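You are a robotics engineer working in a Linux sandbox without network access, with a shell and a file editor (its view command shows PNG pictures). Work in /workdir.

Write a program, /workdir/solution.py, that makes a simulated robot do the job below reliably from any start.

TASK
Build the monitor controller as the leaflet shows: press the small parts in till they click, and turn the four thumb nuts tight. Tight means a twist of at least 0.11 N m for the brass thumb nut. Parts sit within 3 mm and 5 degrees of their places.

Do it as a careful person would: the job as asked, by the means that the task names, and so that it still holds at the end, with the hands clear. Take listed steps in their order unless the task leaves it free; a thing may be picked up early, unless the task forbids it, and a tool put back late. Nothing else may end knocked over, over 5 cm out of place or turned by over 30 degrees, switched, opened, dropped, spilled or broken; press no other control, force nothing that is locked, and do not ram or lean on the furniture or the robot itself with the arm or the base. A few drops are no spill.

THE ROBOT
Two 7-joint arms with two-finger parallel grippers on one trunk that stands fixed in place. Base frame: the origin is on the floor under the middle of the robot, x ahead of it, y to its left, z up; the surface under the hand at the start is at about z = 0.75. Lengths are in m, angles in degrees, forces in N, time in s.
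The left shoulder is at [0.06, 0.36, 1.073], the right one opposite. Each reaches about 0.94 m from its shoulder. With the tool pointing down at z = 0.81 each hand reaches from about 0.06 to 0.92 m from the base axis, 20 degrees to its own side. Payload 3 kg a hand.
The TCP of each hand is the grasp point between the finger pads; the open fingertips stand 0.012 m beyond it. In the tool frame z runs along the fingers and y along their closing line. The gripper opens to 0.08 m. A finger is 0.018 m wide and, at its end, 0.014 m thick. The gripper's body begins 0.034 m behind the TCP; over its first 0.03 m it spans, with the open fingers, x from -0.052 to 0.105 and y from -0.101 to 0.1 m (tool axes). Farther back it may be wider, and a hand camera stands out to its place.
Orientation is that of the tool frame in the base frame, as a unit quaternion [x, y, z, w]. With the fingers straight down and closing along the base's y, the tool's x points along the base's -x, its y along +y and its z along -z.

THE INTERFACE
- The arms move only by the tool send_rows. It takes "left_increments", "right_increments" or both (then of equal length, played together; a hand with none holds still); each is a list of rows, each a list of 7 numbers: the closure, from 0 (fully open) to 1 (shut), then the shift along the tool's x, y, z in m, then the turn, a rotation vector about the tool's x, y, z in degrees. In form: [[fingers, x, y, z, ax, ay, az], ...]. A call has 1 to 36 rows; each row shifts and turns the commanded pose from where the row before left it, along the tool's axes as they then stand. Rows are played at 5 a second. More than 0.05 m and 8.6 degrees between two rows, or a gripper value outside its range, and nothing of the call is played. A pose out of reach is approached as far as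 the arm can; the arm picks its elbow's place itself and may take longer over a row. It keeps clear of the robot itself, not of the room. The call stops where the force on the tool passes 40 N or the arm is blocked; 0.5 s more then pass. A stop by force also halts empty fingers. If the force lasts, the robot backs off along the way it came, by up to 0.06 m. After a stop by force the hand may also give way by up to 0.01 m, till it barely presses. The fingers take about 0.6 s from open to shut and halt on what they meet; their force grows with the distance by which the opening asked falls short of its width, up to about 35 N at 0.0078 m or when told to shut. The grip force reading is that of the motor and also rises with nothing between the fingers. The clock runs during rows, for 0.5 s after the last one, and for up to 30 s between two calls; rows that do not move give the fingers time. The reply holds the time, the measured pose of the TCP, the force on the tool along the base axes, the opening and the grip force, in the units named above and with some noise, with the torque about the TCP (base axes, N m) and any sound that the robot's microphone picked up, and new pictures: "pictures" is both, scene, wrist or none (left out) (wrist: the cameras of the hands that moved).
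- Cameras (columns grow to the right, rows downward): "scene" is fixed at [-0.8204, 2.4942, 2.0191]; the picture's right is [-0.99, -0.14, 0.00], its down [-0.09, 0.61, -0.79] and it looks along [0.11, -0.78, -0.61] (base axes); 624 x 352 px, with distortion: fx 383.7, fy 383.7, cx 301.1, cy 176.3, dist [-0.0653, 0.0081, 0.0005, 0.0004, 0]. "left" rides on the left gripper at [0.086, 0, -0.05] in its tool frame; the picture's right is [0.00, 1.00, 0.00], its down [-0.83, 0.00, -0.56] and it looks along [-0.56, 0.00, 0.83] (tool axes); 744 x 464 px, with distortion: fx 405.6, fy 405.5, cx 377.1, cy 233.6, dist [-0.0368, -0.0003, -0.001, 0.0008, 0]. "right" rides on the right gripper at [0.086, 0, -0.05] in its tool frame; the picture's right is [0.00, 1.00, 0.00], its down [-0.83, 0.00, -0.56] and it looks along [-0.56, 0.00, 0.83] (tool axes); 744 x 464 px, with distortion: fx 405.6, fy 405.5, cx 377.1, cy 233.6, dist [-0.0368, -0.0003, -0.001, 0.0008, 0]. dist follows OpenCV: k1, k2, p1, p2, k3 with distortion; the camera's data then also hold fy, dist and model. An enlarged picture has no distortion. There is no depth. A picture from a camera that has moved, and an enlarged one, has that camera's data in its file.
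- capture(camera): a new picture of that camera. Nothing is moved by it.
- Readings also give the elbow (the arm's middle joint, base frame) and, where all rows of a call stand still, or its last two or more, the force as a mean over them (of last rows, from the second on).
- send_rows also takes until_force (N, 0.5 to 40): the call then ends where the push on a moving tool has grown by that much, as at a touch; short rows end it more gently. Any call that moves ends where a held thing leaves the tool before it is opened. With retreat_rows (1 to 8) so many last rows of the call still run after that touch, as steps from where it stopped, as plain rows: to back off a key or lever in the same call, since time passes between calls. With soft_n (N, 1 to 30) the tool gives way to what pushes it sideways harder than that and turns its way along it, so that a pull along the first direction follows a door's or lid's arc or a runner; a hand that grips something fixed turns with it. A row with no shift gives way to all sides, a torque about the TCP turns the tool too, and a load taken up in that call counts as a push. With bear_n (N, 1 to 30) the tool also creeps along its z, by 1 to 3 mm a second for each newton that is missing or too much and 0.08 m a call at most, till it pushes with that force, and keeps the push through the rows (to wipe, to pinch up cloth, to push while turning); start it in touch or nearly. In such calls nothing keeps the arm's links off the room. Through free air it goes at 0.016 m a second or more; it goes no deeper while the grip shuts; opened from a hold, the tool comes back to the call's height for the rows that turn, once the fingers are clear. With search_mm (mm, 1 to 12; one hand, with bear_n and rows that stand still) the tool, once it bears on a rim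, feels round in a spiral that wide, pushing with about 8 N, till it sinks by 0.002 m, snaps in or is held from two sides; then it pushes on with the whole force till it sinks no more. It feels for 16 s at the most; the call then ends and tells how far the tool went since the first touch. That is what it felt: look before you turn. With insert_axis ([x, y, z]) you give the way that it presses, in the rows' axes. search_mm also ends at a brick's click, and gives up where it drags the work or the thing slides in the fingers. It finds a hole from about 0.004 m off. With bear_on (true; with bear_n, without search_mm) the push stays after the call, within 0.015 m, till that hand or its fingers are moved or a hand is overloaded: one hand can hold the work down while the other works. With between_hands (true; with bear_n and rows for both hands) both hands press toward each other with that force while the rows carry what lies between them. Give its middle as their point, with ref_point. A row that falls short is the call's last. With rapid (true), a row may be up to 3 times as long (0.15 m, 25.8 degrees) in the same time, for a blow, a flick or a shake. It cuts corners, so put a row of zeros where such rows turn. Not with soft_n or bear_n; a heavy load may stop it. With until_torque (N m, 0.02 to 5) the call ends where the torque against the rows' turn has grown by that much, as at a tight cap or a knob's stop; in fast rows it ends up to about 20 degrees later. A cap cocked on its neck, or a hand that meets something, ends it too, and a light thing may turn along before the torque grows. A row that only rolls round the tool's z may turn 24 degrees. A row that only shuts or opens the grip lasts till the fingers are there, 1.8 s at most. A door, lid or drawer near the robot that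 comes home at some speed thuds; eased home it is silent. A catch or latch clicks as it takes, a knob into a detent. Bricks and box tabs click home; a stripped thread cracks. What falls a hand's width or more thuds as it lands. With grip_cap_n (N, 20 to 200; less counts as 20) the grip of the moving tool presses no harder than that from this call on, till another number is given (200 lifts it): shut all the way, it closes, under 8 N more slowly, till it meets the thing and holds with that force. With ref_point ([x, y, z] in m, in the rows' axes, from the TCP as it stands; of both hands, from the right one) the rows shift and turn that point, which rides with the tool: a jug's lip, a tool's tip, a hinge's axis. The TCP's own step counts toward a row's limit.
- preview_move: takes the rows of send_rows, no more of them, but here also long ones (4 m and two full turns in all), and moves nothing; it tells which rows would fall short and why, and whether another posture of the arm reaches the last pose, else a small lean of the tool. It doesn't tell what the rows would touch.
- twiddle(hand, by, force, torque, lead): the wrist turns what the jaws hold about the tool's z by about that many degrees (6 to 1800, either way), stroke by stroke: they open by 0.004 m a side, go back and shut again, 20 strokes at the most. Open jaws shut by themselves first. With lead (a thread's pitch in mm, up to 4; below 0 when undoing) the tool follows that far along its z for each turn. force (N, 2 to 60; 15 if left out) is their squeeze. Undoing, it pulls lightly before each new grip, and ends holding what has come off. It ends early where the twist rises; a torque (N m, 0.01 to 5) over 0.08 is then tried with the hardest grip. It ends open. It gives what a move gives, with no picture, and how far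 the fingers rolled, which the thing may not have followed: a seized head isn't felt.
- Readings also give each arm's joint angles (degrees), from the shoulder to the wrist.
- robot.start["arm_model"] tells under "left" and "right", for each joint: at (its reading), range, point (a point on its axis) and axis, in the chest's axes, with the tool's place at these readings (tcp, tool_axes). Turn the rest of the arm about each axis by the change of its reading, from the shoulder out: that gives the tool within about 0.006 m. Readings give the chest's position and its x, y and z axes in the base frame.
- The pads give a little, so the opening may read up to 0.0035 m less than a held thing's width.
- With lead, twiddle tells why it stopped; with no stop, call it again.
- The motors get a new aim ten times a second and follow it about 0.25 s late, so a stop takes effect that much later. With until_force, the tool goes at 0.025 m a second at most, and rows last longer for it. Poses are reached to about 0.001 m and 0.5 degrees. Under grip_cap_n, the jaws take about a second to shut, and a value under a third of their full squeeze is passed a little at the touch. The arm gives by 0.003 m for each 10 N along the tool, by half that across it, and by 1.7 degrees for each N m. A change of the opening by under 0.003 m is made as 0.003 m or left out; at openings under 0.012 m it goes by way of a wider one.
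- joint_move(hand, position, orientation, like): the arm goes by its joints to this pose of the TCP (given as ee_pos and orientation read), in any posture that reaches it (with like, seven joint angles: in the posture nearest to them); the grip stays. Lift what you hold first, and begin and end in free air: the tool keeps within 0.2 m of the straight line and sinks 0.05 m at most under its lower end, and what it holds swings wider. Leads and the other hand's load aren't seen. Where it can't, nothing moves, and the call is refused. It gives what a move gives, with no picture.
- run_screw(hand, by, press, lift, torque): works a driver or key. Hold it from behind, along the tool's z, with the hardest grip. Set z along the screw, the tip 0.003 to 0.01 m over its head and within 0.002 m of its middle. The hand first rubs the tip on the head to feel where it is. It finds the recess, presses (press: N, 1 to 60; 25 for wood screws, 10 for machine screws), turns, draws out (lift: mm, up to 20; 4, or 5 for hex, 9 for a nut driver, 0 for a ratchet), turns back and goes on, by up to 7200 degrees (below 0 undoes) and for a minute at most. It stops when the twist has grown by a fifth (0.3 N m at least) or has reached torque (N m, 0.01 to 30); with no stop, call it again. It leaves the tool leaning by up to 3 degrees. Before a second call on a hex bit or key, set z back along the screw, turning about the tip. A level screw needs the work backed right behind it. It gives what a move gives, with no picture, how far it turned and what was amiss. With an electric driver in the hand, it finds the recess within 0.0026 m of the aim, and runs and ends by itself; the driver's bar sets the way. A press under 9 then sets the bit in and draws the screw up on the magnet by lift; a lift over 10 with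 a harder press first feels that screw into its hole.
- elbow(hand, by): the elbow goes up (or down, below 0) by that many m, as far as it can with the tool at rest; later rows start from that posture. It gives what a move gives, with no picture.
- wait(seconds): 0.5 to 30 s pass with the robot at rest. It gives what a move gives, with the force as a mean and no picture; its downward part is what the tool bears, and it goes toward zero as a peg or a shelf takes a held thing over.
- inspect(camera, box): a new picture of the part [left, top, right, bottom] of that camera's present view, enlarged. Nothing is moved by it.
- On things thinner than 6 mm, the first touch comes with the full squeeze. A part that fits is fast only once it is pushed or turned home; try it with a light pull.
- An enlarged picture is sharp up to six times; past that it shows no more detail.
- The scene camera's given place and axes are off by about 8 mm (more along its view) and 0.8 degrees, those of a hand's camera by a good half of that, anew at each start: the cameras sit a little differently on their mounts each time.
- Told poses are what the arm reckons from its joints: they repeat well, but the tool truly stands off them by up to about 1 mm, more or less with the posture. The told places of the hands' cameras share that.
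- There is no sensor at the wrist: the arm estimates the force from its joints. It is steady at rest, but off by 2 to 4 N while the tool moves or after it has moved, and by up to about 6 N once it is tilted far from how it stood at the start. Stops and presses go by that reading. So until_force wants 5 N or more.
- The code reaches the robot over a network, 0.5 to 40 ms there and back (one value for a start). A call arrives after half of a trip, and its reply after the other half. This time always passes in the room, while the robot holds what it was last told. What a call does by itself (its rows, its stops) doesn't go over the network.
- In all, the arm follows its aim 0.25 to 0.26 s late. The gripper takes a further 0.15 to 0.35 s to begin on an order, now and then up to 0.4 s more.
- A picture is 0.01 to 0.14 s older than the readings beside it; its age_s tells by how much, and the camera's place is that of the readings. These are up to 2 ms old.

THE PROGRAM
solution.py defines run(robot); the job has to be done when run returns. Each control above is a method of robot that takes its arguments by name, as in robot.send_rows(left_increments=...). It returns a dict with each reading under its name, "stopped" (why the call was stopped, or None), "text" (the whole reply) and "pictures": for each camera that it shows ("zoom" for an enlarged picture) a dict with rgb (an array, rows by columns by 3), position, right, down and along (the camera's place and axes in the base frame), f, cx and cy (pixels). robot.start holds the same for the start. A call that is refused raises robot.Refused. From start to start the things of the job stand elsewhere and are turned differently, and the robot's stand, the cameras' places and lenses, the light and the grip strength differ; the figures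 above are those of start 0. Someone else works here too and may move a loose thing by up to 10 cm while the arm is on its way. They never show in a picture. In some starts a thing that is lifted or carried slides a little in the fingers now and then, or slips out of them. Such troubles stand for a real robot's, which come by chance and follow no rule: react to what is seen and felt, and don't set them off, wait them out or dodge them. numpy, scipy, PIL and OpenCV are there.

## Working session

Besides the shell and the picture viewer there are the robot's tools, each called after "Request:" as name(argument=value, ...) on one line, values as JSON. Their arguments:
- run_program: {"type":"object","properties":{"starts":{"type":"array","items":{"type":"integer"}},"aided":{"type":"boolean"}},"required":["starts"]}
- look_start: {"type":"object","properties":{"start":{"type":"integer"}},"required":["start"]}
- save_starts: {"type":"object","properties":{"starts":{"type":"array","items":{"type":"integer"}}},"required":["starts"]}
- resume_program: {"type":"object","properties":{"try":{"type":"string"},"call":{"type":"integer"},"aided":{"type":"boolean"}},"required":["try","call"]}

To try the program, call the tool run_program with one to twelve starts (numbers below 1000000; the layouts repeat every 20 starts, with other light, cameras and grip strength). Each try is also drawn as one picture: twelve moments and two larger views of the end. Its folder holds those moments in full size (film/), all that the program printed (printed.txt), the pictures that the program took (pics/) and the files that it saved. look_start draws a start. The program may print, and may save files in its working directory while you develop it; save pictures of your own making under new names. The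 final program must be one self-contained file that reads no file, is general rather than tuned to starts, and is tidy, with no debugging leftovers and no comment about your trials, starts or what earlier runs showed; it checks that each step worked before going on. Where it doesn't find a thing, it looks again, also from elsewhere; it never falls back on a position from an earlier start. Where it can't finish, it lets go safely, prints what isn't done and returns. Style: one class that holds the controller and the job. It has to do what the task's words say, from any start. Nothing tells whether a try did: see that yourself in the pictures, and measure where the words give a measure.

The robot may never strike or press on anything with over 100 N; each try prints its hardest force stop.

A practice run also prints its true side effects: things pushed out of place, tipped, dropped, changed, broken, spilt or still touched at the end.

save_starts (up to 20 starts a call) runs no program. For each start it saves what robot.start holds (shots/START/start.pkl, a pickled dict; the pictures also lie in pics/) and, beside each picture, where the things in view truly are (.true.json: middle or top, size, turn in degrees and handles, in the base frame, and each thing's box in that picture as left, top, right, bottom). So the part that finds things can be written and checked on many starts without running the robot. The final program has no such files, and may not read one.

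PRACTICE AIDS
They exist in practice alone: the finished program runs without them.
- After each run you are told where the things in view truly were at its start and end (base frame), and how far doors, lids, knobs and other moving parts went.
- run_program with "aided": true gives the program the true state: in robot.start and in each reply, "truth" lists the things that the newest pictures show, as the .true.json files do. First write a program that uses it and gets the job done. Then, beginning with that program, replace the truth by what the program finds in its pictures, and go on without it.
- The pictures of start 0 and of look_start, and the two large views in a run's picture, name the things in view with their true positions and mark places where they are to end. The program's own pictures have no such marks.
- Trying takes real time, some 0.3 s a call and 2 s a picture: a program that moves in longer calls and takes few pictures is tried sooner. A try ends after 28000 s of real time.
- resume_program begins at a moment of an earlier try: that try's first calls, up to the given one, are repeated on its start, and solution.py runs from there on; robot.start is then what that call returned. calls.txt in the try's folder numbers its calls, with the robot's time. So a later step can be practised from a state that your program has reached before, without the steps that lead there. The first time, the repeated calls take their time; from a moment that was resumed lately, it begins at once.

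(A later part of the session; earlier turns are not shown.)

```bash
cd /workdir && cat src/00_head.py src/10_shapes.py src/15_parts.py
```

```text
"""Builds the monitor controller with two arms and their hand cameras.

Lengths are in mm, angles in degrees, forces in N. A pose is a 4 x 4 matrix, in the robot's
base frame unless its name says otherwise.
"""
import re
from functools import cache, partial
from itertools import combinations, permutations, product, zip_longest
from types import SimpleNamespace as Record

import cv2
import numpy as np
from scipy.spatial import KDTree
from scipy.spatial.transform import Rotation


def shift(x=0.0, y=0.0, z=0.0):
    pose = np.eye(4)
    pose[:3, 3] = x, y, z
    return pose


def turn(x=0.0, y=0.0, z=0.0):
    """The pose of a rotation vector."""
    pose = np.eye(4)
    pose[:3, :3] = cv2.Rodrigues(np.radians([x, y, z], dtype=float))[0]
    return pose


def inverse(pose):
    back = np.eye(4)
    back[:3, :3] = pose[:3, :3].T
    back[:3, 3] = -pose[:3, :3].T @ pose[:3, 3]
    return back


def apply(pose, points):
    return np.asarray(points, float) @ pose[:3, :3].T + pose[:3, 3]


def placed(pose, point):
    """The same orientation at another point."""
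    return shift(*(np.asarray(point) - pose[:3, 3])) @ pose


def rotation_vector(pose):
    return Rotation.from_matrix(pose[:3, :3]).as_rotvec(degrees=True)


def norm(vectors):
    return np.linalg.norm(vectors, axis=-1)


def unit(vectors):
    return vectors / (norm(vectors)[..., None] + 1e-12)


def heading(vector):
    return np.degrees(np.arctan2(vector[1], vector[0]))


def wrap(angle, period=360):
    return (angle + period / 2) % period - period / 2


def between(a, b):
    """The angle between two directions."""
    return np.degrees(np.arccos(np.clip(unit(np.asarray(a, float)) @ unit(np.asarray(b, float)), -1, 1)))


def swing(a, b):
    """The shortest turn that takes direction a to direction b."""
    return turn(*(unit(np.cross(a, b)) * between(a, b)))


UP = np.array([0.0, 0.0, 1.0])
DOWN = turn(y=180)
TABLE = 750.0
MAT = TABLE + 7.0
TIP = 11.7


# Shapes: each thing is a few convex solids, each of one paint.

MAT_COLOUR = np.array([62, 92, 125])
COLOURS = [  # paint, then its hue, saturation and value in a picture that is balanced on the mat
    ("mat", (188, 216.5), (0.22, 2), (14, 999)),
    ("green", (85, 155), (0.14, 2), (20, 999)),
    ("brass", (30, 50), (0.45, 2), (14, 999)),
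    ("brass", (45, 78), (0.3, 2), (14, 999)),
    ("red", (-32, 11), (0.48, 2), (20, 999)),
    ("blue", (216.5, 245), (0.33, 2), (14, 999)),
    ("orange", (12, 30), (0.55, 2), (45, 999)),
    ("yellow", (36, 55), (0.5, 2), (25, 999)),
    ("yellow", (36, 66), (0.42, 2), (150, 999)),
    ("black", (-99, 999), (-1, 2), (-99, 47)),
    ("black", (-99, 999), (-1, 0.22), (-99, 72)),
    ("white", (-99, 70), (-1, 0.42), (66, 999)),
    ("white", (-99, 999), (-1, 0.15), (66, 999)),
    ("pink", (-18, 14), (0.17, 0.5), (55, 999)),
]
PAINTS = [*dict.fromkeys(colour[0] for colour in COLOURS), "light", "dark"]


def solid(paint, foot, top, rounded=False, smooth=False):
    """The convex solid between two polygons that run anticlockwise.

    The upright edges of a rounded solid, and all edges of a smooth one, show only in its outline.
    """
    foot, top = np.asarray(foot, float), np.asarray(top, float)
    after = np.roll(np.arange(len(foot)), -1)
    sides = unit(np.cross(foot[after] - foot, top - foot))
    up = unit(np.cross(foot[1] - foot[0], foot[2] - foot[1]))
    edges, faces = [], []
    for i, j in enumerate(after):
        edges += [(foot[i], foot[j], sides[i], -up, smooth), (top[i], top[j], sides[i], up, smooth),
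                  (foot[j], top[j], sides[i], sides[j], smooth or rounded)]
        faces += [(foot[i], foot[j], top[j]), (foot[i], top[j], top[i]),
                  (top[i], top[j], top.mean(0)), (foot[j], foot[i], foot.mean(0))]
    normals = np.vstack([sides, up, -up])
    offsets = (normals * np.vstack([foot, top[0], foot[0]])).sum(1)
    return Record(paint=PAINTS.index(paint), corners=np.vstack([foot, top]), edges=edges,
                  faces=np.array(faces), planes=np.c_[normals, offsets])


def block(paint, size, z, at=(0, 0), top_size=None, top_at=None, smooth=False):
    square = np.array([[-0.5, -0.5], [0.5, -0.5], [0.5, 0.5], [-0.5, 0.5]])
    return solid(paint, np.c_[square * size + at, [z[0]] * 4],
                 np.c_[square * (top_size or size) + (top_at or at), [z[1]] * 4], smooth=smooth)


def rod(paint, diameter, z, at=(0, 0), sides=24):
    angles = np.arange(sides) * 2 * np.pi / sides
    ring = np.c_[np.cos(angles), np.sin(angles)] * diameter / 2 + at
    return solid(paint, np.c_[ring, [z[0]] * sides], np.c_[ring, [z[1]] * sides], rounded=sides > 6)


def shape(pitch, *solids, sheer=0.05):
    """Joins solids, with samples about a pitch apart along their edges and twice that on their faces.

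    The solids hide only what lies deeper than sheer behind them.
    """
    corners = np.vstack([one.corners for one in solids])
    form = Record(planes=np.vstack([one.planes for one in solids]), sheer=sheer, paint=solids[0].paint,
                  firsts=np.cumsum([0] + [len(one.planes) for one in solids[:-1]]), corners=corners,
                  middle=(corners.min(0) + corners.max(0)) / 2, size=np.ptp(corners, axis=0))
    rows = []
    for one in solids:
        for start, end, left, right, smooth in one.edges:
            count = int(norm(end - start) / pitch + 0.5) or int(norm(end - start) > 0.4)
            rows += [[*(start + (end - start) * (k + 0.5) / count), *unit(end - start), *left, *right, smooth,
                      one.paint] for k in range(count)]
    rows = np.array(rows)
    form.edge = Record(point=rows[:, :3], along=rows[:, 3:6], left=rows[:, 6:9], right=rows[:, 9:12],
                       smooth=rows[:, 12] > 0, paint=rows[:, 13].astype(int))
    form.frame = np.vstack([corners, form.edge.point])
    faces = np.vstack([one.faces for one in solids])
    paints = np.concatenate([[one.paint] * len(one.faces) for one in solids])
    spans = np.cross(faces[:, 1] - faces[:, 0], faces[:, 2] - faces[:, 0])
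    tally = np.cumsum(norm(spans)) / 2
    chosen = np.searchsorted(tally, np.arange(pitch ** 2, tally[-1], 2 * pitch ** 2))
    points = (faces[chosen] * np.random.default_rng(0).dirichlet(np.ones(3), len(chosen))[..., None]).sum(1)
    outer = distance(form, np.eye(4), points + unit(spans[chosen]) * 0.02) > 0
    form.skin = Record(point=points[outer], normal=unit(spans[chosen])[outer], paint=paints[chosen][outer])
    return form


def hides(form, pose, eye, points):
    """Whether a shape lies between the eye and each of the points."""
    back = inverse(pose)
    planes = form.planes.astype(np.float32)
    start = np.float32(apply(back, points)) @ planes[:, :3].T - planes[:, 3] + form.sheer
    slope = np.float32(apply(back, eye)) @ planes[:, :3].T - planes[:, 3] + form.sheer - start
    crossing = -start / np.where(slope == 0, 1e-9, slope)
    enter = np.maximum.reduceat(np.where(slope < 0, crossing, 0), form.firsts, axis=1)
    leave = np.minimum.reduceat(np.where(slope >= 0, crossing, 1), form.firsts, axis=1)
    return (enter < leave).any(1)


def distance(form, pose, points):
    """About how far each point lies outside a shape; below 0 it lies inside."""
    beyond = apply(inverse(pose), points) @ form.planes[:, :3].T - form.planes[:, 3]
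    return np.maximum.reduceat(beyond, form.firsts, axis=1).min(1)


def gap(form, pose, other, other_pose):
    """About how much room there is between two shapes, up to 8."""
    least = 8
    for (a, a_pose), (b, b_pose) in permutations([(form, pose), (other, other_pose)]):
        points = apply(inverse(a_pose) @ b_pose, b.frame)
        points = points[(abs(points - a.middle) < a.size / 2 + 8).all(1)]
        least = distance(a, np.eye(4), points).min(initial=least) if len(points) else least
    return least


# The kit. A part's z points up as it is built in; a small part's origin is the middle of its underside.

STUDS = list(product((-63, 63), (-22, 22)))
BOARD_TOP = 16.6
EITHER_WAY = [np.eye(4), turn(z=180)]
CUBE_WAYS = np.array([turn(*way) for way in Rotation.create_group("O").as_rotvec(degrees=True)])
ANY_WAY = [turn(z=angle) for angle in range(0, 360, 15)]


def module_shape(paint, width):
    return shape(1, block(paint, (width - 0.2, 5.9), (5.7, 21.6)), block("brass", (width - 4.9, 2.4), (0, 5.7)),
                 block("black", (0.61 * width - 3, 0.2), (11.6, 17.8), (0, -3.1)))


def bore(diameter, z, at=(0, 0), paint="dark"):
    return rod(paint, diameter, (z, z + 0.03), at, sides=12)


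FORMS = {
    "base": shape(
        3, block("white", (168.6, 83), (7.3, 7.8)), block("black", (130, 44), (0, 7.3)),
        *[rod("brass", 9, (7.8, 15), at, sides=6) for at in STUDS],
        *[rod("white", 4, (15, 54), at, sides=10) for at in STUDS]),
    "board": shape(
        2.5, block("green", (139.7, 57.7), (-1.6, 0)), block("white", (26.5, 26.5), (0, 5), (-12, 3)),
        block("black", (21.5, 21.5), (5, 5.03), (-12, 3), smooth=True),
        block("black", (15.9, 7.2), (0, 7), (-46, 4)), block("white", (21, 7.4), (0, 7), (20, 3)),
        block("orange", (19.4, 6.6), (0, 7), (54, 4)), block("green", (10.9, 8.9), (0, 7), (42.5, 20.5)),
        block("blue", (30.7, 10.7), (0, 12.4), (-26, -23.5)), block("white", (14.2, 10.5), (0, 6), (6, -23.5)),
        block("black", (8.6, 12.6), (0, 10.8), (34, -22.5)),
        *[bore(9.6, 0, at, "brass") for at in STUDS], *[bore(5.1, 0.03, at) for at in STUDS]),
    "heat sink": shape(
        1.5, block("black", (21.8, 21.8), (0, 2.7), smooth=True),
        *[block(paint, (1.08, 21.8), z, ((k - 3.5) * 2.96, 0), smooth=True)
          for k in range(8) for paint, z in (("black", (2.7, 16.7)), ("light", (16.7, 16.73)))]),
    "red module": module_shape("red", 16),
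    "blue module": module_shape("blue", 21),
    "fuse": shape(1, block("orange", (18.9, 4.9), (6.3, 16.7)), block("orange", (19.5, 5.8), (16.7, 18.7)),
                  *[block("white", (5.3, 1.2), (0, 6.3), (x, 0)) for x in (-4.6, 4.6)]),
    "jumper": shape(1, block("yellow", (10, 8.4), (5.7, 21.8), top_size=(11, 6.2)),
                    block("black", (6.9, 4.8), (0, 5.7))),
    "spacer": shape(2, rod("white", 12.1, (0.3, 27.7)), bore(5, 27.3), bore(5, 0.7), sheer=0.8),
    "cover": shape(2.5, block("dark", (146, 58), (0, 3), smooth=True),
                   *[bore(5.3, 1.5, at, "mat") for at in STUDS], sheer=2),
    "nut": shape(2, rod("brass", 18.5, (5.5, 11.3)), rod("brass", 9, (0.2, 5.5)), bore(4.6, 11.3), bore(4.4, 0.5),
                 sheer=0.8),
}
ROUND = ("spacer", "nut")
LARGE = ("base", "board", "cover")
TWINS = {
    "base": EITHER_WAY, "board": [np.eye(4)], "heat sink": EITHER_WAY, "red module": [np.eye(4)],
    "blue module": [np.eye(4)], "fuse": EITHER_WAY, "jumper": EITHER_WAY, "nut": ANY_WAY,
    "spacer": ANY_WAY + [way @ shift(z=28) @ turn(x=180) for way in ANY_WAY],
    "cover": EITHER_WAY + [way @ shift(z=3) @ turn(x=180) for way in EITHER_WAY],
}
HEAT_SINK_HULL = shape(1.5, block("black", (21.8, 21.8), (0, 16.7), smooth=True))
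BASE_FOOT = shape(10, block("white", (168.6, 83), (-7, 7.8)))
MAT_FORM = shape(10, block("mat", (320, 640), (-7, 0)))
BENCH_EDGE = -200  # the near one, in the frame of the mat
LEAFLET_FORM = shape(10, block("white", (3, 420), (0, 297), smooth=True))
LEAFLET_ON_MAT = shift(190, 0, -7) @ turn(y=27)
MAT_FITTINGS = [  # bars, holders and pins, in the frame of the mat
    shape(3, *[block("pink", (40, 8), (0, 8), at) for at in product((17.5, -86), (180, 250))]),
    shape(3, block("pink", (16, 30), (0, 8), (-21, -145)), block("pink", (20, 22), (0, 8), (-21, -210)),
          block("pink", (17, 26), (0, 8), (-96, -210)), block("pink", (17, 31), (0, 8), (-96, -275))),
    shape(2, *[rod("white", 3, (0, 8), (98.5, y), sides=6) for y in (144, 190, 236, 282)]),
    shape(2, *[rod("white", 3, (0, 5), (69, y), sides=6) for y in (-140, -188, -236, -284)]),
]
USUAL_UP = {"red module": (0, -1, 0), "blue module": (0, -1, 0), "fuse": (0, 1, 0), "jumper": (0, 1, 0)}


def stage(name, at, depth, clicks=False):
    """A part's seat in the frame of the base, and how far above it the part meets its guide."""
    return Record(name=name, seat=shift(*at), depth=depth, clicks=clicks)


STAGES = [
    stage("board", (0, 0, BOARD_TOP), 39),
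    stage("heat sink", (-12, 3, BOARD_TOP + 2), 3.7, clicks=True),
    stage("blue module", (20, 3, BOARD_TOP + 1.4), 5.6, clicks=True),
    stage("red module", (-46, 4, BOARD_TOP + 1.4), 5.6, clicks=True),
    stage("fuse", (54, 4, BOARD_TOP + 0.7), 6.3, clicks=True),
    stage("jumper", (42.5, 20.5, BOARD_TOP + 1.3), 5.7, clicks=True),
    *[stage("spacer", (*stud, BOARD_TOP), 37.4) for stud in STUDS],
    stage("cover", (0, 0, BOARD_TOP + 28), 9.4),
    *[stage("nut", (*stud, BOARD_TOP + 31), 6.4) for stud in STUDS],
]
TRIES = [(0, 0), (0, 0), (0.8, 0), (-0.8, 0), (0, 0.7), (0, -0.7), (1.6, 0), (-1.6, 0)]
PITCH = 0.7
TWIST = 0.22
```

```bash
cd /workdir && cat src/30_hand.py
```

```text
# The hand: its shape, its reach and the ways in which it can hold each part.

def finger_solids(opening):
    solids = []
    for sign in (1, -1):
        tip, neck, root = ((0, sign * (opening / 2 + y)) for y in (7, 11.3, 26))
        solids += [block("black", (18, 14), (-6, TIP), tip), block("white", (22, 10), (-34, -6), root, (21, 8.5), neck)]
    return solids


@cache
def finger_form(opening):
    return shape(8, *finger_solids(opening))


@cache
def hand_form(opening):
    return shape(5, *finger_solids(opening), block("white", (44, 204), (-100, -34)),
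                 block("black", (26, 36), (-88, -52), (-39, 0)), block("black", (84, 28), (-88, -55), (64, 0)),
                 rod("white", 116, (-240, -100), sides=8))


def finger_edges(sign):
    """The two edges of a fully open finger that its camera sees best."""
    x, y = np.array([1, 0, 0]), np.array([0, sign, 0])
    pad = block("black", (2, 2), (0, 2), (0, sign * 45))
    pad.edges = [(8.75 * x + 49.45 * y - 5 * UP, 8.75 * x + 49.15 * y + 7 * UP, x, unit(y - x), False),
                 (7.4 * x + 42.55 * y + 11 * UP, 7.4 * x + 47.55 * y + 11 * UP, x, UP, False)]
    return pad


FINGER_EDGES = shape(0.5, finger_edges(1), finger_edges(-1), sheer=5)
PAD_POINTS = np.array(list(product([*range(-8, -2), *range(3, 9)], [0], [*range(-5, 2), *range(6, 12)])))


def shoulder(sign):
    return np.array([60, 360 * sign, 1073])


def roll(sign, tools):
    """About how far the last joint is from the middle of its range, and that middle as a heading."""
    out = tools[..., :3, 3] - shoulder(sign)
    middle = np.degrees(np.arctan2(out[..., 1], out[..., 0])) - 45 * sign
    yaw = np.degrees(np.arctan2(-tools[..., 1, 0] - tools[..., 0, 1], tools[..., 1, 1] - tools[..., 0, 0]))
    return wrap(yaw - middle), middle


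def posture(sign, tools):
    """With the elbow up: the wrist's distance from the shoulder, and its bend along and across the arm."""
    out, along = tools[..., :3, 3] - shoulder(sign), tools[..., :3, 2]
    wrist = out - 207 * along - 88 * unit(out - along * (out * along).sum(-1, keepdims=True))
    reach, level = norm(wrist), unit(wrist * [1, 1, 0])
    forearm = np.arcsin(wrist[..., 2] / reach) - np.arccos(np.minimum((reach + 47600 / reach) / 785.6, 1))
    bend = 78 + np.degrees(forearm - np.arctan2((along * level).sum(-1), -along[..., 2]))
    return reach, bend, np.degrees(np.arcsin((along * np.cross(UP, level)).sum(-1)))


def strain(sign, tools):
    """How awkward poses are for an arm; infinite where it may not reach them.

    A straight wrist can't lean sideways: the elbow would swing out instead.
    """
    along, rolled = tools[..., :3, 2], roll(sign, tools)[0]
    reach, bend, across = posture(sign, tools)
    rolled = np.maximum(abs(rolled), abs(rolled + 65 * np.arctan2(across, np.maximum(bend, 0) + 10)))
    straight = np.minimum(abs(across), 36) - bend
    lean = np.degrees(np.arccos(np.clip(-along[..., 2], -1, 1)))
    apart = norm(tools[..., :2, 3] - 150 * along[..., :2] - parking(-sign)[:2, 3])
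    cost = ((lean / 40) ** 2 + (rolled / 150) ** 2 + (rolled / 140) ** 8 + np.maximum(straight + 5, 0) ** 2 / 150
            + np.maximum(reach - 620, 0) ** 2 / 4000 + np.maximum(reach - 700, 0) / 8 + np.maximum(330 - apart, 0) / 60)
    feasible = (230 < reach) & (reach < 714) & (rolled < 158) & (straight < 15) & (bend < 140) & (lean < 95)
    return np.where(feasible & (apart > 250), cost, np.inf)


def splayed(sign, tool, elbow):
    """Whether an elbow has drifted outward and can be raised again without straightening the wrist."""
    _, bend, across = posture(sign, tool)
    outward = unit(np.cross(UP, tool[:3, 3] - 207 * tool[:3, 2] - shoulder(sign))) * sign
    return (elbow - shoulder(sign)) @ outward > 35 and (abs(across) < 4 or bend > 20)


def crowding(room):
    """The cost of passing something with so little room."""
    return 0.35 * max(3 - room, 0) ** 2 if room > 0.3 else np.inf


def parking(sign):
    return shift(560, 400 * sign, 1000) @ DOWN


def path(hand, goal, stride):
    """Poses along a straight line, turning the way that keeps the last joint within its range."""
    (first, first_middle), (last, last_middle) = roll(hand.sign, hand.aim), roll(hand.sign, goal)
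    wrist = hand.sign * (hand.joints[6] + 45)
    first, last = first_middle + wrist + wrap(first - wrist), last_middle + last
    if abs(wrap(last - first)) < 5:
        last = first + wrap(last - first)
    ends = [np.r_[pose[:3, 3], rotation_vector(swing(-UP, pose[:3, 2]))[:2], yaw]
            for pose, yaw in ((hand.aim, first), (goal, last))]
    change = ends[1] - ends[0]
    count = int(max(norm(change[:3]) / stride, norm(change[3:]) / 7)) + 1
    return [shift(*at[:3]) @ turn(*at[3:5]) @ turn(z=at[5]) @ DOWN for at in np.linspace(*ends, count + 1)[1:]]


def hold(spots, yaws=(0,), leans=(0,), rolls=(0,), low=None, squeeze=200):
    """From above: spots (x, z) for the fingertips, closing directions, and leans along and across
    the pads. For handing the part over: the height up to which the fingers may cover it."""
    return Record(spots=list(spots), yaws=yaws, leans=leans, rolls=rolls, low=low, squeeze=squeeze)


HOLDS = {
    "base": hold([(-63, 30), (63, 30)], squeeze=20),
    "board": hold([*product((0, -8, 8, -18, 18, -30, 30), (-4.5, -3.5, -2.6)), (-26, 6.2)], (0, 180), squeeze=20),
    "heat sink": hold([(0, 7.5), (0, 11.5)], (0, 90), leans=(0, -12, 12), low=6),
    "red module": hold([(0, 14.5)], (0, 180), low=13),
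    "blue module": hold([(0, 14.5)], (0, 180), low=13),
    "fuse": hold(product((-3, 3), [13]), leans=(-8, 8), low=10.3),
    "jumper": hold([(0, 18)], low=14.5),
    "spacer": hold([(0, 16), (0, 20)], leans=(0, -15, 15, -30, 30), low=14, squeeze=25),
    "cover": hold(product((0, -8, 8), (-2.5, -0.2)), rolls=range(-16, 17, 4), squeeze=20),
    "nut": hold([(0, 5.6)], low=4.2, squeeze=20),
}


def make_grasp(name, pose, askew=0, cost=0):
    """A tool pose in the frame of a part, centred on what lies between the fingers.

    The hand comes askew by an angle, and the part lines up with it as the fingers shut.
    """
    form = HEAT_SINK_HULL if name == "heat sink" else FORMS[name]
    points = apply(inverse(pose), np.vstack([form.frame, form.skin.point]))
    held = points[(abs(points[:, 0]) < 9) & (points[:, 2] < TIP), 1]
    low, high = (held.min(), held.max()) if len(held) else (0, 0)
    touch = min((distance(form, inverse(pose), PAD_POINTS + [0, y, 0]) < 0).sum() for y in (low + 1, high - 1))
    pose = pose @ shift(y=(low + high) / 2)
    return Record(pose=pose, approach=pose @ shift(z=TIP - 4) @ turn(x=askew) @ shift(z=4 - TIP), width=high - low,
                  opening=round(max(high - low + 6 + abs(askew) / 6, 13)), touch=touch,
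                  cost=cost + 40 / (touch + 4) + abs(askew) / 12)


@cache
def top_grasps(name):
    way, half_width = HOLDS[name], FORMS[name].size[1] / 2
    return [make_grasp(name, shift(x, np.sign(rolled) * half_width, z) @ turn(z=yaw) @ turn(x=rolled) @ DOWN
                       @ turn(y=lean) @ shift(z=-TIP), cost=abs(lean) / 8 + abs(rolled) / 2 + abs(x) / 30)
            for (x, z), yaw, lean, rolled in product(way.spots, way.yaws, way.leans, way.rolls)]


@cache
def low_grasps(name):
    """Grasps from the side or from below that leave the top of a part free."""
    low = HOLDS[name].low
    if low is None:
        return []
    yaws = [0] if name in ROUND else range(0, 360, 90)
    poses = [shift(z=low - 9) @ turn(z=yaw) @ DOWN @ turn(y=-90) @ shift(z=depth - TIP)
             for yaw, depth in product(yaws, (3.5, 2, 0.5))]
    grasps = [make_grasp(name, pose) for pose in poses + [turn(z=yaw) @ shift(z=low - TIP) for yaw in (0, 90)]]
    return [grasp for grasp in grasps if grasp.touch > 3]


@cache
def any_grasps(name):
    """All grasps that are good enough to move a part to a better place."""
    if HOLDS[name].low is None:
        return top_grasps(name)
    ways = (DOWN, turn(x=90) @ DOWN, turn(z=90) @ DOWN)[:2 if name in ROUND else 3]
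    poses = [shift(*FORMS[name].middle) @ way @ turn(y=lean) @ turn(z=flip) @ shift(offset, 0, depth - TIP)
             for way, lean, flip, offset, depth in product(
                 ways, range(0, 360, 15), (0, 180), (0, -5.5, 5.5, -10, 10, -13, 13), (3.5, 2, 0.5, -1.5, -4))]
    poses = [pose for pose in poses if make_grasp(name, pose).touch > 7]
    return [make_grasp(name, pose, askew) for pose in poses for askew in (0, -12, 12)]
```

```bash
cd /workdir && sed -n 1,400p src/40_builder.py
```

```text
class Builder:
    """Drives the two arms, keeps track of where everything is, and builds the controller."""

    def __init__(self, robot):
        self.robot = robot
        self.hands = [Record(side=side, sign=sign, load=None, closure=0.0, lens=robot.start["pictures"][side])
                      for side, sign in (("left", 1), ("right", -1))]
        self.read(robot.start)
        for hand, other in zip(self.hands, self.hands[::-1]):
            eye = shift(*1000 * np.array(hand.lens["position"]))
            axes = np.transpose([hand.lens[axis] for axis in ("right", "down", "along")])
            eye[:3, :3] = Rotation.from_matrix(axes).as_matrix()
            hand.other, hand.aim, hand.mount = other, hand.tool, inverse(hand.tool) @ eye
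        self.base = Record(name="base", form=FORMS["base"], pose=None, seat=np.eye(4))
        self.built, self.loose, self.fixtures = [self.base], [], []
        self.mat = self.leaflet = None
        self.last_goal = self.hands[0], self.hands[0].aim
        self.phantoms, self.setbacks = [], []
        self.surveys, self.failures, self.clicked = 0, 0, False

    # Motion

    def read(self, reply):
        for hand in self.hands:
            hand.tool = shift(*1000 * np.array(reply[hand.side + "_ee_pos"]))
            hand.tool[:3, :3] = Rotation.from_quat(reply[hand.side + "_orientation"]).as_matrix()
            hand.width = 1000 * reply[hand.side + "_width"]
            hand.elbow = 1000 * np.array(reply[hand.side + "_elbow"])
            hand.joints = reply[hand.side + "_joint angles"]
            hand.force = norm(reply[hand.side + "_contact_force"])
            if hand.load:
                hand.load.pose = hand.tool @ hand.hold
        if any(sound in str(reply.get("heard")) for sound in ("snap", "click")):
            self.clicked = True
        return reply

    def send(self, hand, poses, **options):
        """Plays poses as rows and keeps track of the commanded pose. Tells whether a touch ended them."""
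        steps = [inverse(before) @ after for before, after in zip([hand.aim, *poses], poses)]
        rows = [[hand.closure, *(step[:3, 3] / 1000).tolist(), *rotation_vector(step).tolist()] for step in steps]
        stopped = self.read(self.robot.send_rows(**{hand.side + "_increments": rows}, **options))["stopped"]
        if not stopped:
            hand.aim = poses[-1]
        elif "on the row's line" in stopped:
            start, along = hand.aim[:3, 3], unit(poses[-1][:3, 3] - hand.aim[:3, 3])
            hand.aim = placed(poses[-1], start + along * ((hand.tool[:3, 3] - start) @ along))
        else:
            hand.aim = hand.tool
        if stopped and not ("until_force" in options and "force" in stopped):
            raise RuntimeError(stopped)
        return bool(stopped)

    def move(self, hand, goal, stride=32, high=False, exact=True):
        """Moves through free air; if high, then above all parts and with the elbow kept in."""
        for _ in range(3):
            poses = [self.lifted(hand, pose) if high else pose for pose in path(hand, goal, stride)]
            for chunk in np.array_split(poses, len(poses) // (6 if high else 30) + 1):
                self.send(hand, [*chunk, chunk[-1]])
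                error = inverse(hand.tool) @ hand.aim
                if high and splayed(hand.sign, hand.tool, hand.elbow):
                    self.read(self.robot.elbow(hand=hand.side, by=0.3))
                if norm(error[:3, 3]) > 2 or norm(rotation_vector(error)) > 1.2:
                    hand.aim, stride = hand.tool, min(stride, 16)
                    break
            else:
                return
        if exact:
            raise RuntimeError(f"the {hand.side} hand doesn't get to where it should")

    def feel(self, hand, goal, force=8, stride=4):
        """Moves the measured pose to a goal, or till it touches. Tells whether it did touch."""
        goal = goal @ inverse(hand.tool) @ hand.aim
        poses = path(hand, goal, max(stride, norm(goal[:3, 3] - hand.aim[:3, 3]) / 30))
        return self.send(hand, poses + poses[-1:], until_force=force)

    def push(self, hand, force, travel, sway=0):
        """Pushes down from a touch, swaying at first, till it clicks, has gone so far or bears so hard.

        The arm gives outward under load, so it aims a little inward.
        """
        start, lowest = hand.aim, hand.tool[2, 3] - travel
        way = 0.2 * unit((shoulder(hand.sign) - hand.tool[:3, 3]) * [1, 1, 0]) - UP
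        for depths in np.arange(2, 56).reshape(-1, 6) / 2:
            radii = sway * np.clip(2 - abs(depths - 6) / 2.5, 0, 1)
            poses = [shift(*depth * way) @ start @ shift(radius * np.cos(2 * depth), 0.6 * radius * np.sin(2 * depth))
                     for depth, radius in zip(depths, radii)]
            stopped = self.send(hand, poses + poses[-1:], until_force=max(force - hand.force, 5))
            if stopped or self.clicked or hand.tool[2, 3] < lowest or hand.force > force - 3:
                break
        self.send(hand, [placed(start, hand.tool[:3, 3] + 1.2 * UP * self.clicked)] * 2)

    def lifted(self, hand, pose):
        """A pose moved, where need be, up above the studs and away from the leaflet."""
        points = apply(pose, hand_form(round(hand.width)).corners)
        if hand.load:
            points = np.vstack([points, apply(pose @ hand.hold, hand.load.form.corners)])
        rise = max(MAT + 75 - points[:, 2].min(), 0)
        if self.leaflet is None:
            return shift(z=rise) @ pose
        facing = self.leaflet[:3, 0]
        depth = ((points + rise * UP - self.leaflet[:3, 3]) @ facing).max() + 15
        return shift(-max(depth, 0) / facing[0], 0, rise) @ pose

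    def travel(self, hand, goal, opening=None, alone=True):
        """Goes up, across and down; the other hand gets out of the way first."""
        if alone:
            self.park(hand.other)
        if norm((self.lifted(hand, hand.aim) - hand.aim)[:3, 3]) > 2:
            self.move(hand, self.lifted(hand, hand.aim), 20)
        self.last_goal = hand, goal
        self.move(hand, goal, high=True, exact=False)
        if abs(hand.joints[0]) > 90:
            self.unwind(hand)
        if abs(hand.aim - self.lifted(hand, goal)).max() > 0.01:
            self.move(hand, goal, high=True)
        if opening and abs(hand.width - opening) > 1:
            self.open(hand, opening)
        if norm((hand.aim - goal)[:3, 3]) > 0.1:
            self.move(hand, goal, 12)

    def unwind(self, hand):
        """Undoes a half turn of the shoulder, at the one place where the hand hardly moves for it."""
        home = parking(hand.sign)
        self.move(hand, home, high=True, exact=False)
        self.read(self.robot.joint_move(
            hand=hand.side, position=(home[:3, 3] / 1000).tolist(),
            orientation=Rotation.from_matrix(home[:3, :3]).as_quat().tolist(), like=[0, 0, 0, 125, 0, 55, 0]))
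        hand.aim = hand.tool

    def park(self, hand):
        if norm((hand.aim - parking(hand.sign))[:3, 3]) > 10:
            self.travel(hand, parking(hand.sign), alone=False)

    def open(self, hand, opening, **options):
        hand.closure = float(np.clip(1 - opening / 80, 0, 1))
        self.send(hand, [hand.aim] * 2, **options)

    def shut(self, hand, name, grasp):
        self.open(hand, 0, grip_cap_n=HOLDS[name].squeeze)
        if not -3.6 < hand.width - grasp.width < 1.5:
            raise RuntimeError(f"the fingers shut to {hand.width:.1f} mm on the {name}")

    def release(self, hand, opening):
        self.loose.append(hand.load)
        hand.load = None
        self.open(hand, opening)

    # Looking

    def picture(self, hand, point=None, radius=0):
        """A view through a hand's camera, enlarged round a point if one is given."""
        size = np.array(hand.lens["rgb"].shape[1::-1])
        middle = half = size / 2
        if point is not None:
            x, y, z = apply(inverse(hand.tool @ hand.mount), point) * [hand.lens["f"], hand.lens["f"], 1]
            half = half * np.clip(hand.lens["f"] * radius / z / half[1], 0.17, 1)
            middle = np.clip([x / z + hand.lens["cx"], y / z + hand.lens["cy"]], half, size - half)
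        box = np.r_[middle - half, middle + half].round().astype(int).tolist()
        picture = self.robot.inspect(camera=hand.side, box=box)["pictures"]["zoom"]
        if self.mat is None:
            colours = picture["rgb"][::4, ::4].reshape(-1, 3).astype(float)
            bluish = np.vstack([colours[colours[:, 2] > 1.5 * colours[:, 0] + 5], MAT_COLOUR])
            hand.gain = MAT_COLOUR / np.maximum(np.median(bluish, axis=0), 10)
        view = make_view(picture, hand.tool, hand.mount, hand.gain, finger_form(round(hand.width)))
        view.carried = [(hand.load.form, hand.load.pose)] if hand.load else []
        return view

    def close_up(self, hand, thing):
        return self.picture(hand, apply(thing.pose, thing.form.middle), norm(thing.form.size) / 2 + 10)

    def obstacles(self, but=None):
        return self.fixtures + [(thing.form, thing.pose) for thing in self.built + self.loose if thing is not but]

    def screen(self, views, thing):
        """Notes in each view what hides some of a thing."""
        points = apply(thing.pose, thing.form.frame[::3])
        for view in views:
            others = self.obstacles(thing) + [other for other in view.carried if other[0] is not thing.form]
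            view.screens = [other for other in others if hides(*other, view.eye[:3, 3], points).any()]
        return views

    def ground(self, point):
        return MAT if (abs(apply(inverse(self.mat), point)[:2]) < MAT_FORM.size[:2] / 2).all() else TABLE

    def overlook(self, hand, x, y, z):
        """A wide view from a camera position, or from as near to it as the arm reaches."""
        tool = turn(y=12) @ DOWN
        tool = placed(tool, [x, y, z] - (tool @ hand.mount)[:3, 3])
        while posture(hand.sign, tool)[0] > 680:
            tool = shift(*10 * unit(shoulder(hand.sign) - tool[:3, 3]) * [1, 1, 0]) @ tool
        self.travel(hand, tool, opening=80)
        return self.picture(hand)

    def orient(self):
        """Finds the mat, then learns from it where the cameras sit."""
        views = []
        for x, y in ((335, 200), (480, 330), (400, 60)):
            views += [self.overlook(hand, x, hand.sign * y, MAT + 410) for hand in self.hands]
            self.mat = find_mat(views)
            if self.mat is not None:
                break
        else:
            raise RuntimeError("the mat isn't to be seen")
        self.leaflet = self.mat @ LEAFLET_ON_MAT
        views = self.survey()
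        for hand, own in zip(self.hands, (views[:4], views[4:])):
            hand.mount, self.mat = calibrate(own, hand.mount, self.mat)
            for view in own:
                view.eye = view.tool @ hand.mount
        self.mat = shift(*self.mat[:2, 3], MAT) @ turn(z=heading(self.mat[:3, 0]))
        self.leaflet = fit(views, LEAFLET_FORM, self.mat @ LEAFLET_ON_MAT, [5, 15, 0.3, 0.1, 0.5, 2], reach=16)
        self.fixtures = [(MAT_FORM, shift(z=-1.5) @ self.mat), (LEAFLET_FORM, self.leaflet),
                         *[(form, self.mat) for form in MAT_FITTINGS]]
        self.take_stock(views)

    def survey(self):
        """Four wide views by each hand, from other places each time."""
        stray = np.random.default_rng(self.surveys).uniform(-1, 1, 3) * [40, 50, 20] * (self.surveys > 0)
        self.surveys += 1
        spots = {1: [(-210, 330, 330), (-60, 330, 300), (-60, 110, 300), (-210, 110, 330)],
                 -1: [(-210, -230, 330), (-60, -230, 300), (-60, -20, 300), (-210, -20, 330)]}
        middle = self.mat[:3, 3] + stray
        return [self.overlook(hand, *(middle + spot)) for hand in self.hands for spot in spots[hand.sign]]

    def take_stock(self, views):
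        """Finds the work and all loose parts in the views of a survey."""
        host = self.host("board")
        wanted = [stage.name for stage in STAGES[len(self.built) - 1:]]
        margin = 40 * min(self.failures // 2, 3)
        seen = sightings(views, {host.name, *wanted}, self.mat[:3, 3] + [BENCH_EDGE - 8, -420 - margin, -1],
                         self.mat[:3, 3] + [192, 450 + margin, 37 + 20 * (len(self.built) > 1)])
        known = self.loose + [host] * (host.pose is not None)
        score, _, pose = best_of([(0, None, None), *self.candidates(views, host.name, seen, known, 1)])
        if score < 0.3:
            raise RuntimeError(f"the {host.name} isn't to be seen")
        self.place_work(pose @ inverse(host.seat))
        self.loose = []
        for names in (set(wanted) & set(LARGE), set(wanted) - set(LARGE)):
            found = [one for name in sorted(names)
                     for one in self.candidates(views, name, seen, known, wanted.count(name))]
            for score, name, pose in sorted(found, key=lambda one: -one[0]):
                missing = wanted.count(name) > sum(thing.name == name for thing in self.loose)
                if score > 0.3 and missing and self.vacant(name, pose):
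                    self.loose.append(Record(name=name, form=FORMS[name], pose=pose, score=score))

    def vacant(self, name, pose):
        """Whether a part could lie somewhere, for all else that is known."""
        points, stage = apply(pose, FORMS[name].skin.point), self.stage()
        rivals = self.loose + [thing for thing in self.built if thing.name == name]
        if any(norm(apply(thing.pose, thing.form.middle) - points.mean(0)) < 8 for thing in rivals):
            return False
        if name == stage.name and self.at_seat(pose, stage):
            return True
        others = [(BASE_FOOT, self.base.pose), *[other for other in self.obstacles() if other[0] is not MAT_FORM]]
        inside = np.any([distance(*other, points) < -1 for other in others], axis=0)
        inside |= points[:, 2] < self.ground(points.mean(0)) - 8
        return inside.mean() < 0.1 and apply(inverse(self.mat), points.mean(0))[0] > BENCH_EDGE

    def candidates(self, views, name, seen, known, count):
        """Ratings and poses for a kind of part, till so many are beyond doubt.

        It is sought where it was known to be, and then where its paint was seen.
        """
        form, found, sure = FORMS[name], [], []
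        is_host = name == self.host("board").name
        guesses = [thing.pose for thing in known if thing.name == name]
        points = [apply(pose, form.middle) for pose in guesses]
        points += list(seen[name][:{"spacer": 40, "nut": 12}.get(name, 6) + 3 * self.failures, :3])
        for point, guess in zip_longest(points, guesses):
            near = best_views(views, point)
            if len(sure) >= count or not near or any(norm(point - other) < 12 for other in sure):
                continue
            score, pose = (0, None) if guess is None else polish(near, name, guess, [1, 1, 1, 2, 2, 2], restarts=0)
            if score > 0.3:
                score += 0.06
            elif name not in LARGE:
                score, pose = search(near, name, point, 4, self.ground(point))
            else:
                heights = [self.host(name).seat[2, 3]] if is_host else [4] if guess is None else [4, 25, 48]
                score, pose = best_of([search(near, name, np.r_[point[:2], MAT + height + 7], 45, MAT + height)
                                       for height in heights])
            middle = apply(pose, form.middle)
            in_vain = sum(name == other and norm(middle - there) < 25 for other, there in self.phantoms)
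            score *= 0.8 ** (in_vain + max(distance(MAT_FORM, self.mat, [middle])[0] - 70, 0) / 100)
            if name in ("base", "cover") and self.ground(middle) != MAT or not (is_host or self.vacant(name, pose)):
                continue
            found.append((score, name, pose))
            if score > 0.56 and all(norm(middle - other) > 10 for other in sure):
                sure.append(middle)
        return found

    def host(self, name):
        """The built part of this name, or else the base."""
        return next((thing for thing in self.built if thing.name == name), self.base)

    def stage(self):
        return STAGES[len(self.built) - 1]

    def at_seat(self, pose, stage):
        """Whether a part is about upright and at least partly in its seat."""
        twins = inverse(self.base.pose @ stage.seat) @ pose @ np.array(TWINS[stage.name])
        highest = stage.depth - 0.6 if stage.depth < 8 else 2.5
        return any(norm(twin[:2, 3]) < 3 and -3 < twin[2, 3] < highest and twin.trace() > 3.8 for twin in twins)

    def place_work(self, base_pose):
        """Notes where the work is; its base stands level on the mat."""
        for thing in self.built:
            thing.pose = shift(*base_pose[:2, 3], MAT) @ turn(z=heading(base_pose[:3, 0])) @ thing.seat

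    def plan_views(self, thing):
        """The hands and tool poses for two clear views of a thing from different sides."""
        middle, points = apply(thing.pose, thing.form.middle), apply(thing.pose, thing.form.skin.point[::8])
        blockers, options = [other for other in self.obstacles(thing) if other[0] is not FORMS["cover"]], []
        nearest = 240 if thing.name in LARGE else 190
        for hand, yaw, lean, farther in product(self.hands, range(-180, 180, 30), (-28, -15, 0, 12), (0, 80)):
            tool = turn(z=yaw) @ turn(y=lean) @ DOWN
            eye = tool @ hand.mount
            tool = self.lifted(hand, placed(tool, middle - eye[:3, 2] * (nearest + farther) - eye[:3, 3]))
            eye = tool @ hand.mount
            ray = middle - eye[:3, 3]
            cost = strain(hand.sign, tool) + self.setback(hand, tool) + between(ray, eye[:3, 2]) / 10
            if cost < 9:
                hidden = np.any([hides(*other, eye[:3, 3], points) for other in blockers], axis=0).mean()
                cost += 4 * hidden + abs(yaw) / 120 + farther / 80 + (lean < -20)
                options.append(Record(cost=cost, hand=hand, tool=tool, ray=ray))
        options.sort(key=lambda option: option.cost)
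        pairs = [(a, b) for a, b in combinations(options[:40], 2) if between(a.ray, b.ray) > 27]
        if not pairs:
            raise RuntimeError(f"the {thing.name} is out of reach")
        return min(pairs, key=lambda pair: pair[0].cost + pair[1].cost + 2 * (pair[0].hand is not pair[1].hand))

    def views_of(self, thing):
        views = []
        for option in self.plan_views(thing):
            self.travel(option.hand, option.tool, opening=80)
            views.append(self.close_up(option.hand, thing))
        return self.screen(views, thing)

    def study(self, thing):
        """Measures the pose of a loose part from close by. Tells which hand looked."""
        name, views = thing.name, self.views_of(thing)
        middle = apply(thing.pose, thing.form.middle)
        ground, top = self.ground(middle), apply(thing.pose, thing.form.corners)[:, 2].max()
        found = [polish(views, name, thing.pose, [3, 3, 2, 5, 5, 8], restarts=0)]
        if name not in LARGE:
            found.append(search(views, name, np.r_[middle[:2], top - 2], 4, ground))
        score, pose = polish(views, name, best_of(found)[1], [0.8, 0.8, 0.8, *[90 / norm(thing.form.size)] * 3])
        if score < (0.3 if name == "cover" else 0.36):
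            raise RuntimeError(f"the {name} isn't where it was seen")
        if name in ROUND:
            pose = pose @ turn(z=heading(pose[2, :2]) - 90)
        lowest = min(apply(pose, thing.form.frame), key=lambda point: point[2])
        afloat = lowest[2] - ground
        thing.pose = shift(z=-afloat) @ pose if afloat < 1.8 and self.ground(lowest) == ground else pose
        return self.last_goal[0]

    def sight_work(self, views, name, reach=4):
        """Brings the pose of the work up to date by its base or its board."""
        host = self.host(name)
        spread = [reach, reach, 0.05, 0.03, 0.03, reach]
        good = 0.28 if self.stage().name in ("cover", "nut") else 0.45
        score, pose = polish(self.screen(views, host), host.name, host.pose, spread, restarts=0)
        if score < good:
            score, pose = polish(views, host.name, host.pose, np.multiply(spread, [3, 3, 1, 1, 1, 2]))
        if score < good * 2 / 3:
            raise RuntimeError(f"the {host.name} has moved")
        self.place_work(pose @ inverse(host.seat))

    def sight_load(self, hand, sink=0.5):
        """Measures how a part sits in the fingers, where it may have sunk by so much. Gives the view."""
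        load = hand.load
        if hand.width < hand.held_width - 2.5:
            raise RuntimeError(f"the {load.name} has slipped from the fingers")
        views = self.screen([self.close_up(hand, load)], load)
        spread = [1, 0.3, sink, 0.5, 0.7, 0.5] if load.name in LARGE else [0.7, 0.3, sink, 0.7, 2, 0.7]
        score, pose = polish(views, load.name, load.pose, spread, hand.tool, restarts=4)
        if score < max(0.35, hand.fit - 0.1):
            wider = polish(views, load.name, load.pose, [3, 0.5, 6 * sink, 1, 8, 1], hand.tool, restarts=24)
            score, pose = best_of([(score, pose), (wider[0] - 0.03, wider[1])])
        load.pose, hand.hold, hand.fit = pose, inverse(hand.tool) @ pose, score
        if score < 0.18:
            raise RuntimeError(f"the {load.name} doesn't sit well in the fingers")
        return views[0]

    # Planning

    def setback(self, hand, tool):
        """A cost for poses near those at which something went wrong."""
        return sum(1.5 for failed, there in self.setbacks if failed is hand and norm((tool - there)[:3, 3]) < 60
                   and norm((tool - there)[:3, :3].ravel()) < 0.5)

    def room(self, tool, grasp, obstacles):
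        """The least room that the hand has on its way into a grasp."""
        least = 8
        for opening, back in ((grasp.opening, 0), (round(grasp.width), 0), (grasp.opening, 12), (grasp.opening, 28)):
            form, pose = hand_form(opening), tool @ shift(z=-back)
            least = min(least, apply(pose, form.corners)[:, 2].min() - TABLE + 1.5)
            for other in obstacles:
                if least > 0.3 and norm(apply(other[1], other[0].middle) - tool[:3, 3]) < norm(other[0].size) / 2 + 150:
                    least = min(least, gap(form, pose, *other))
```

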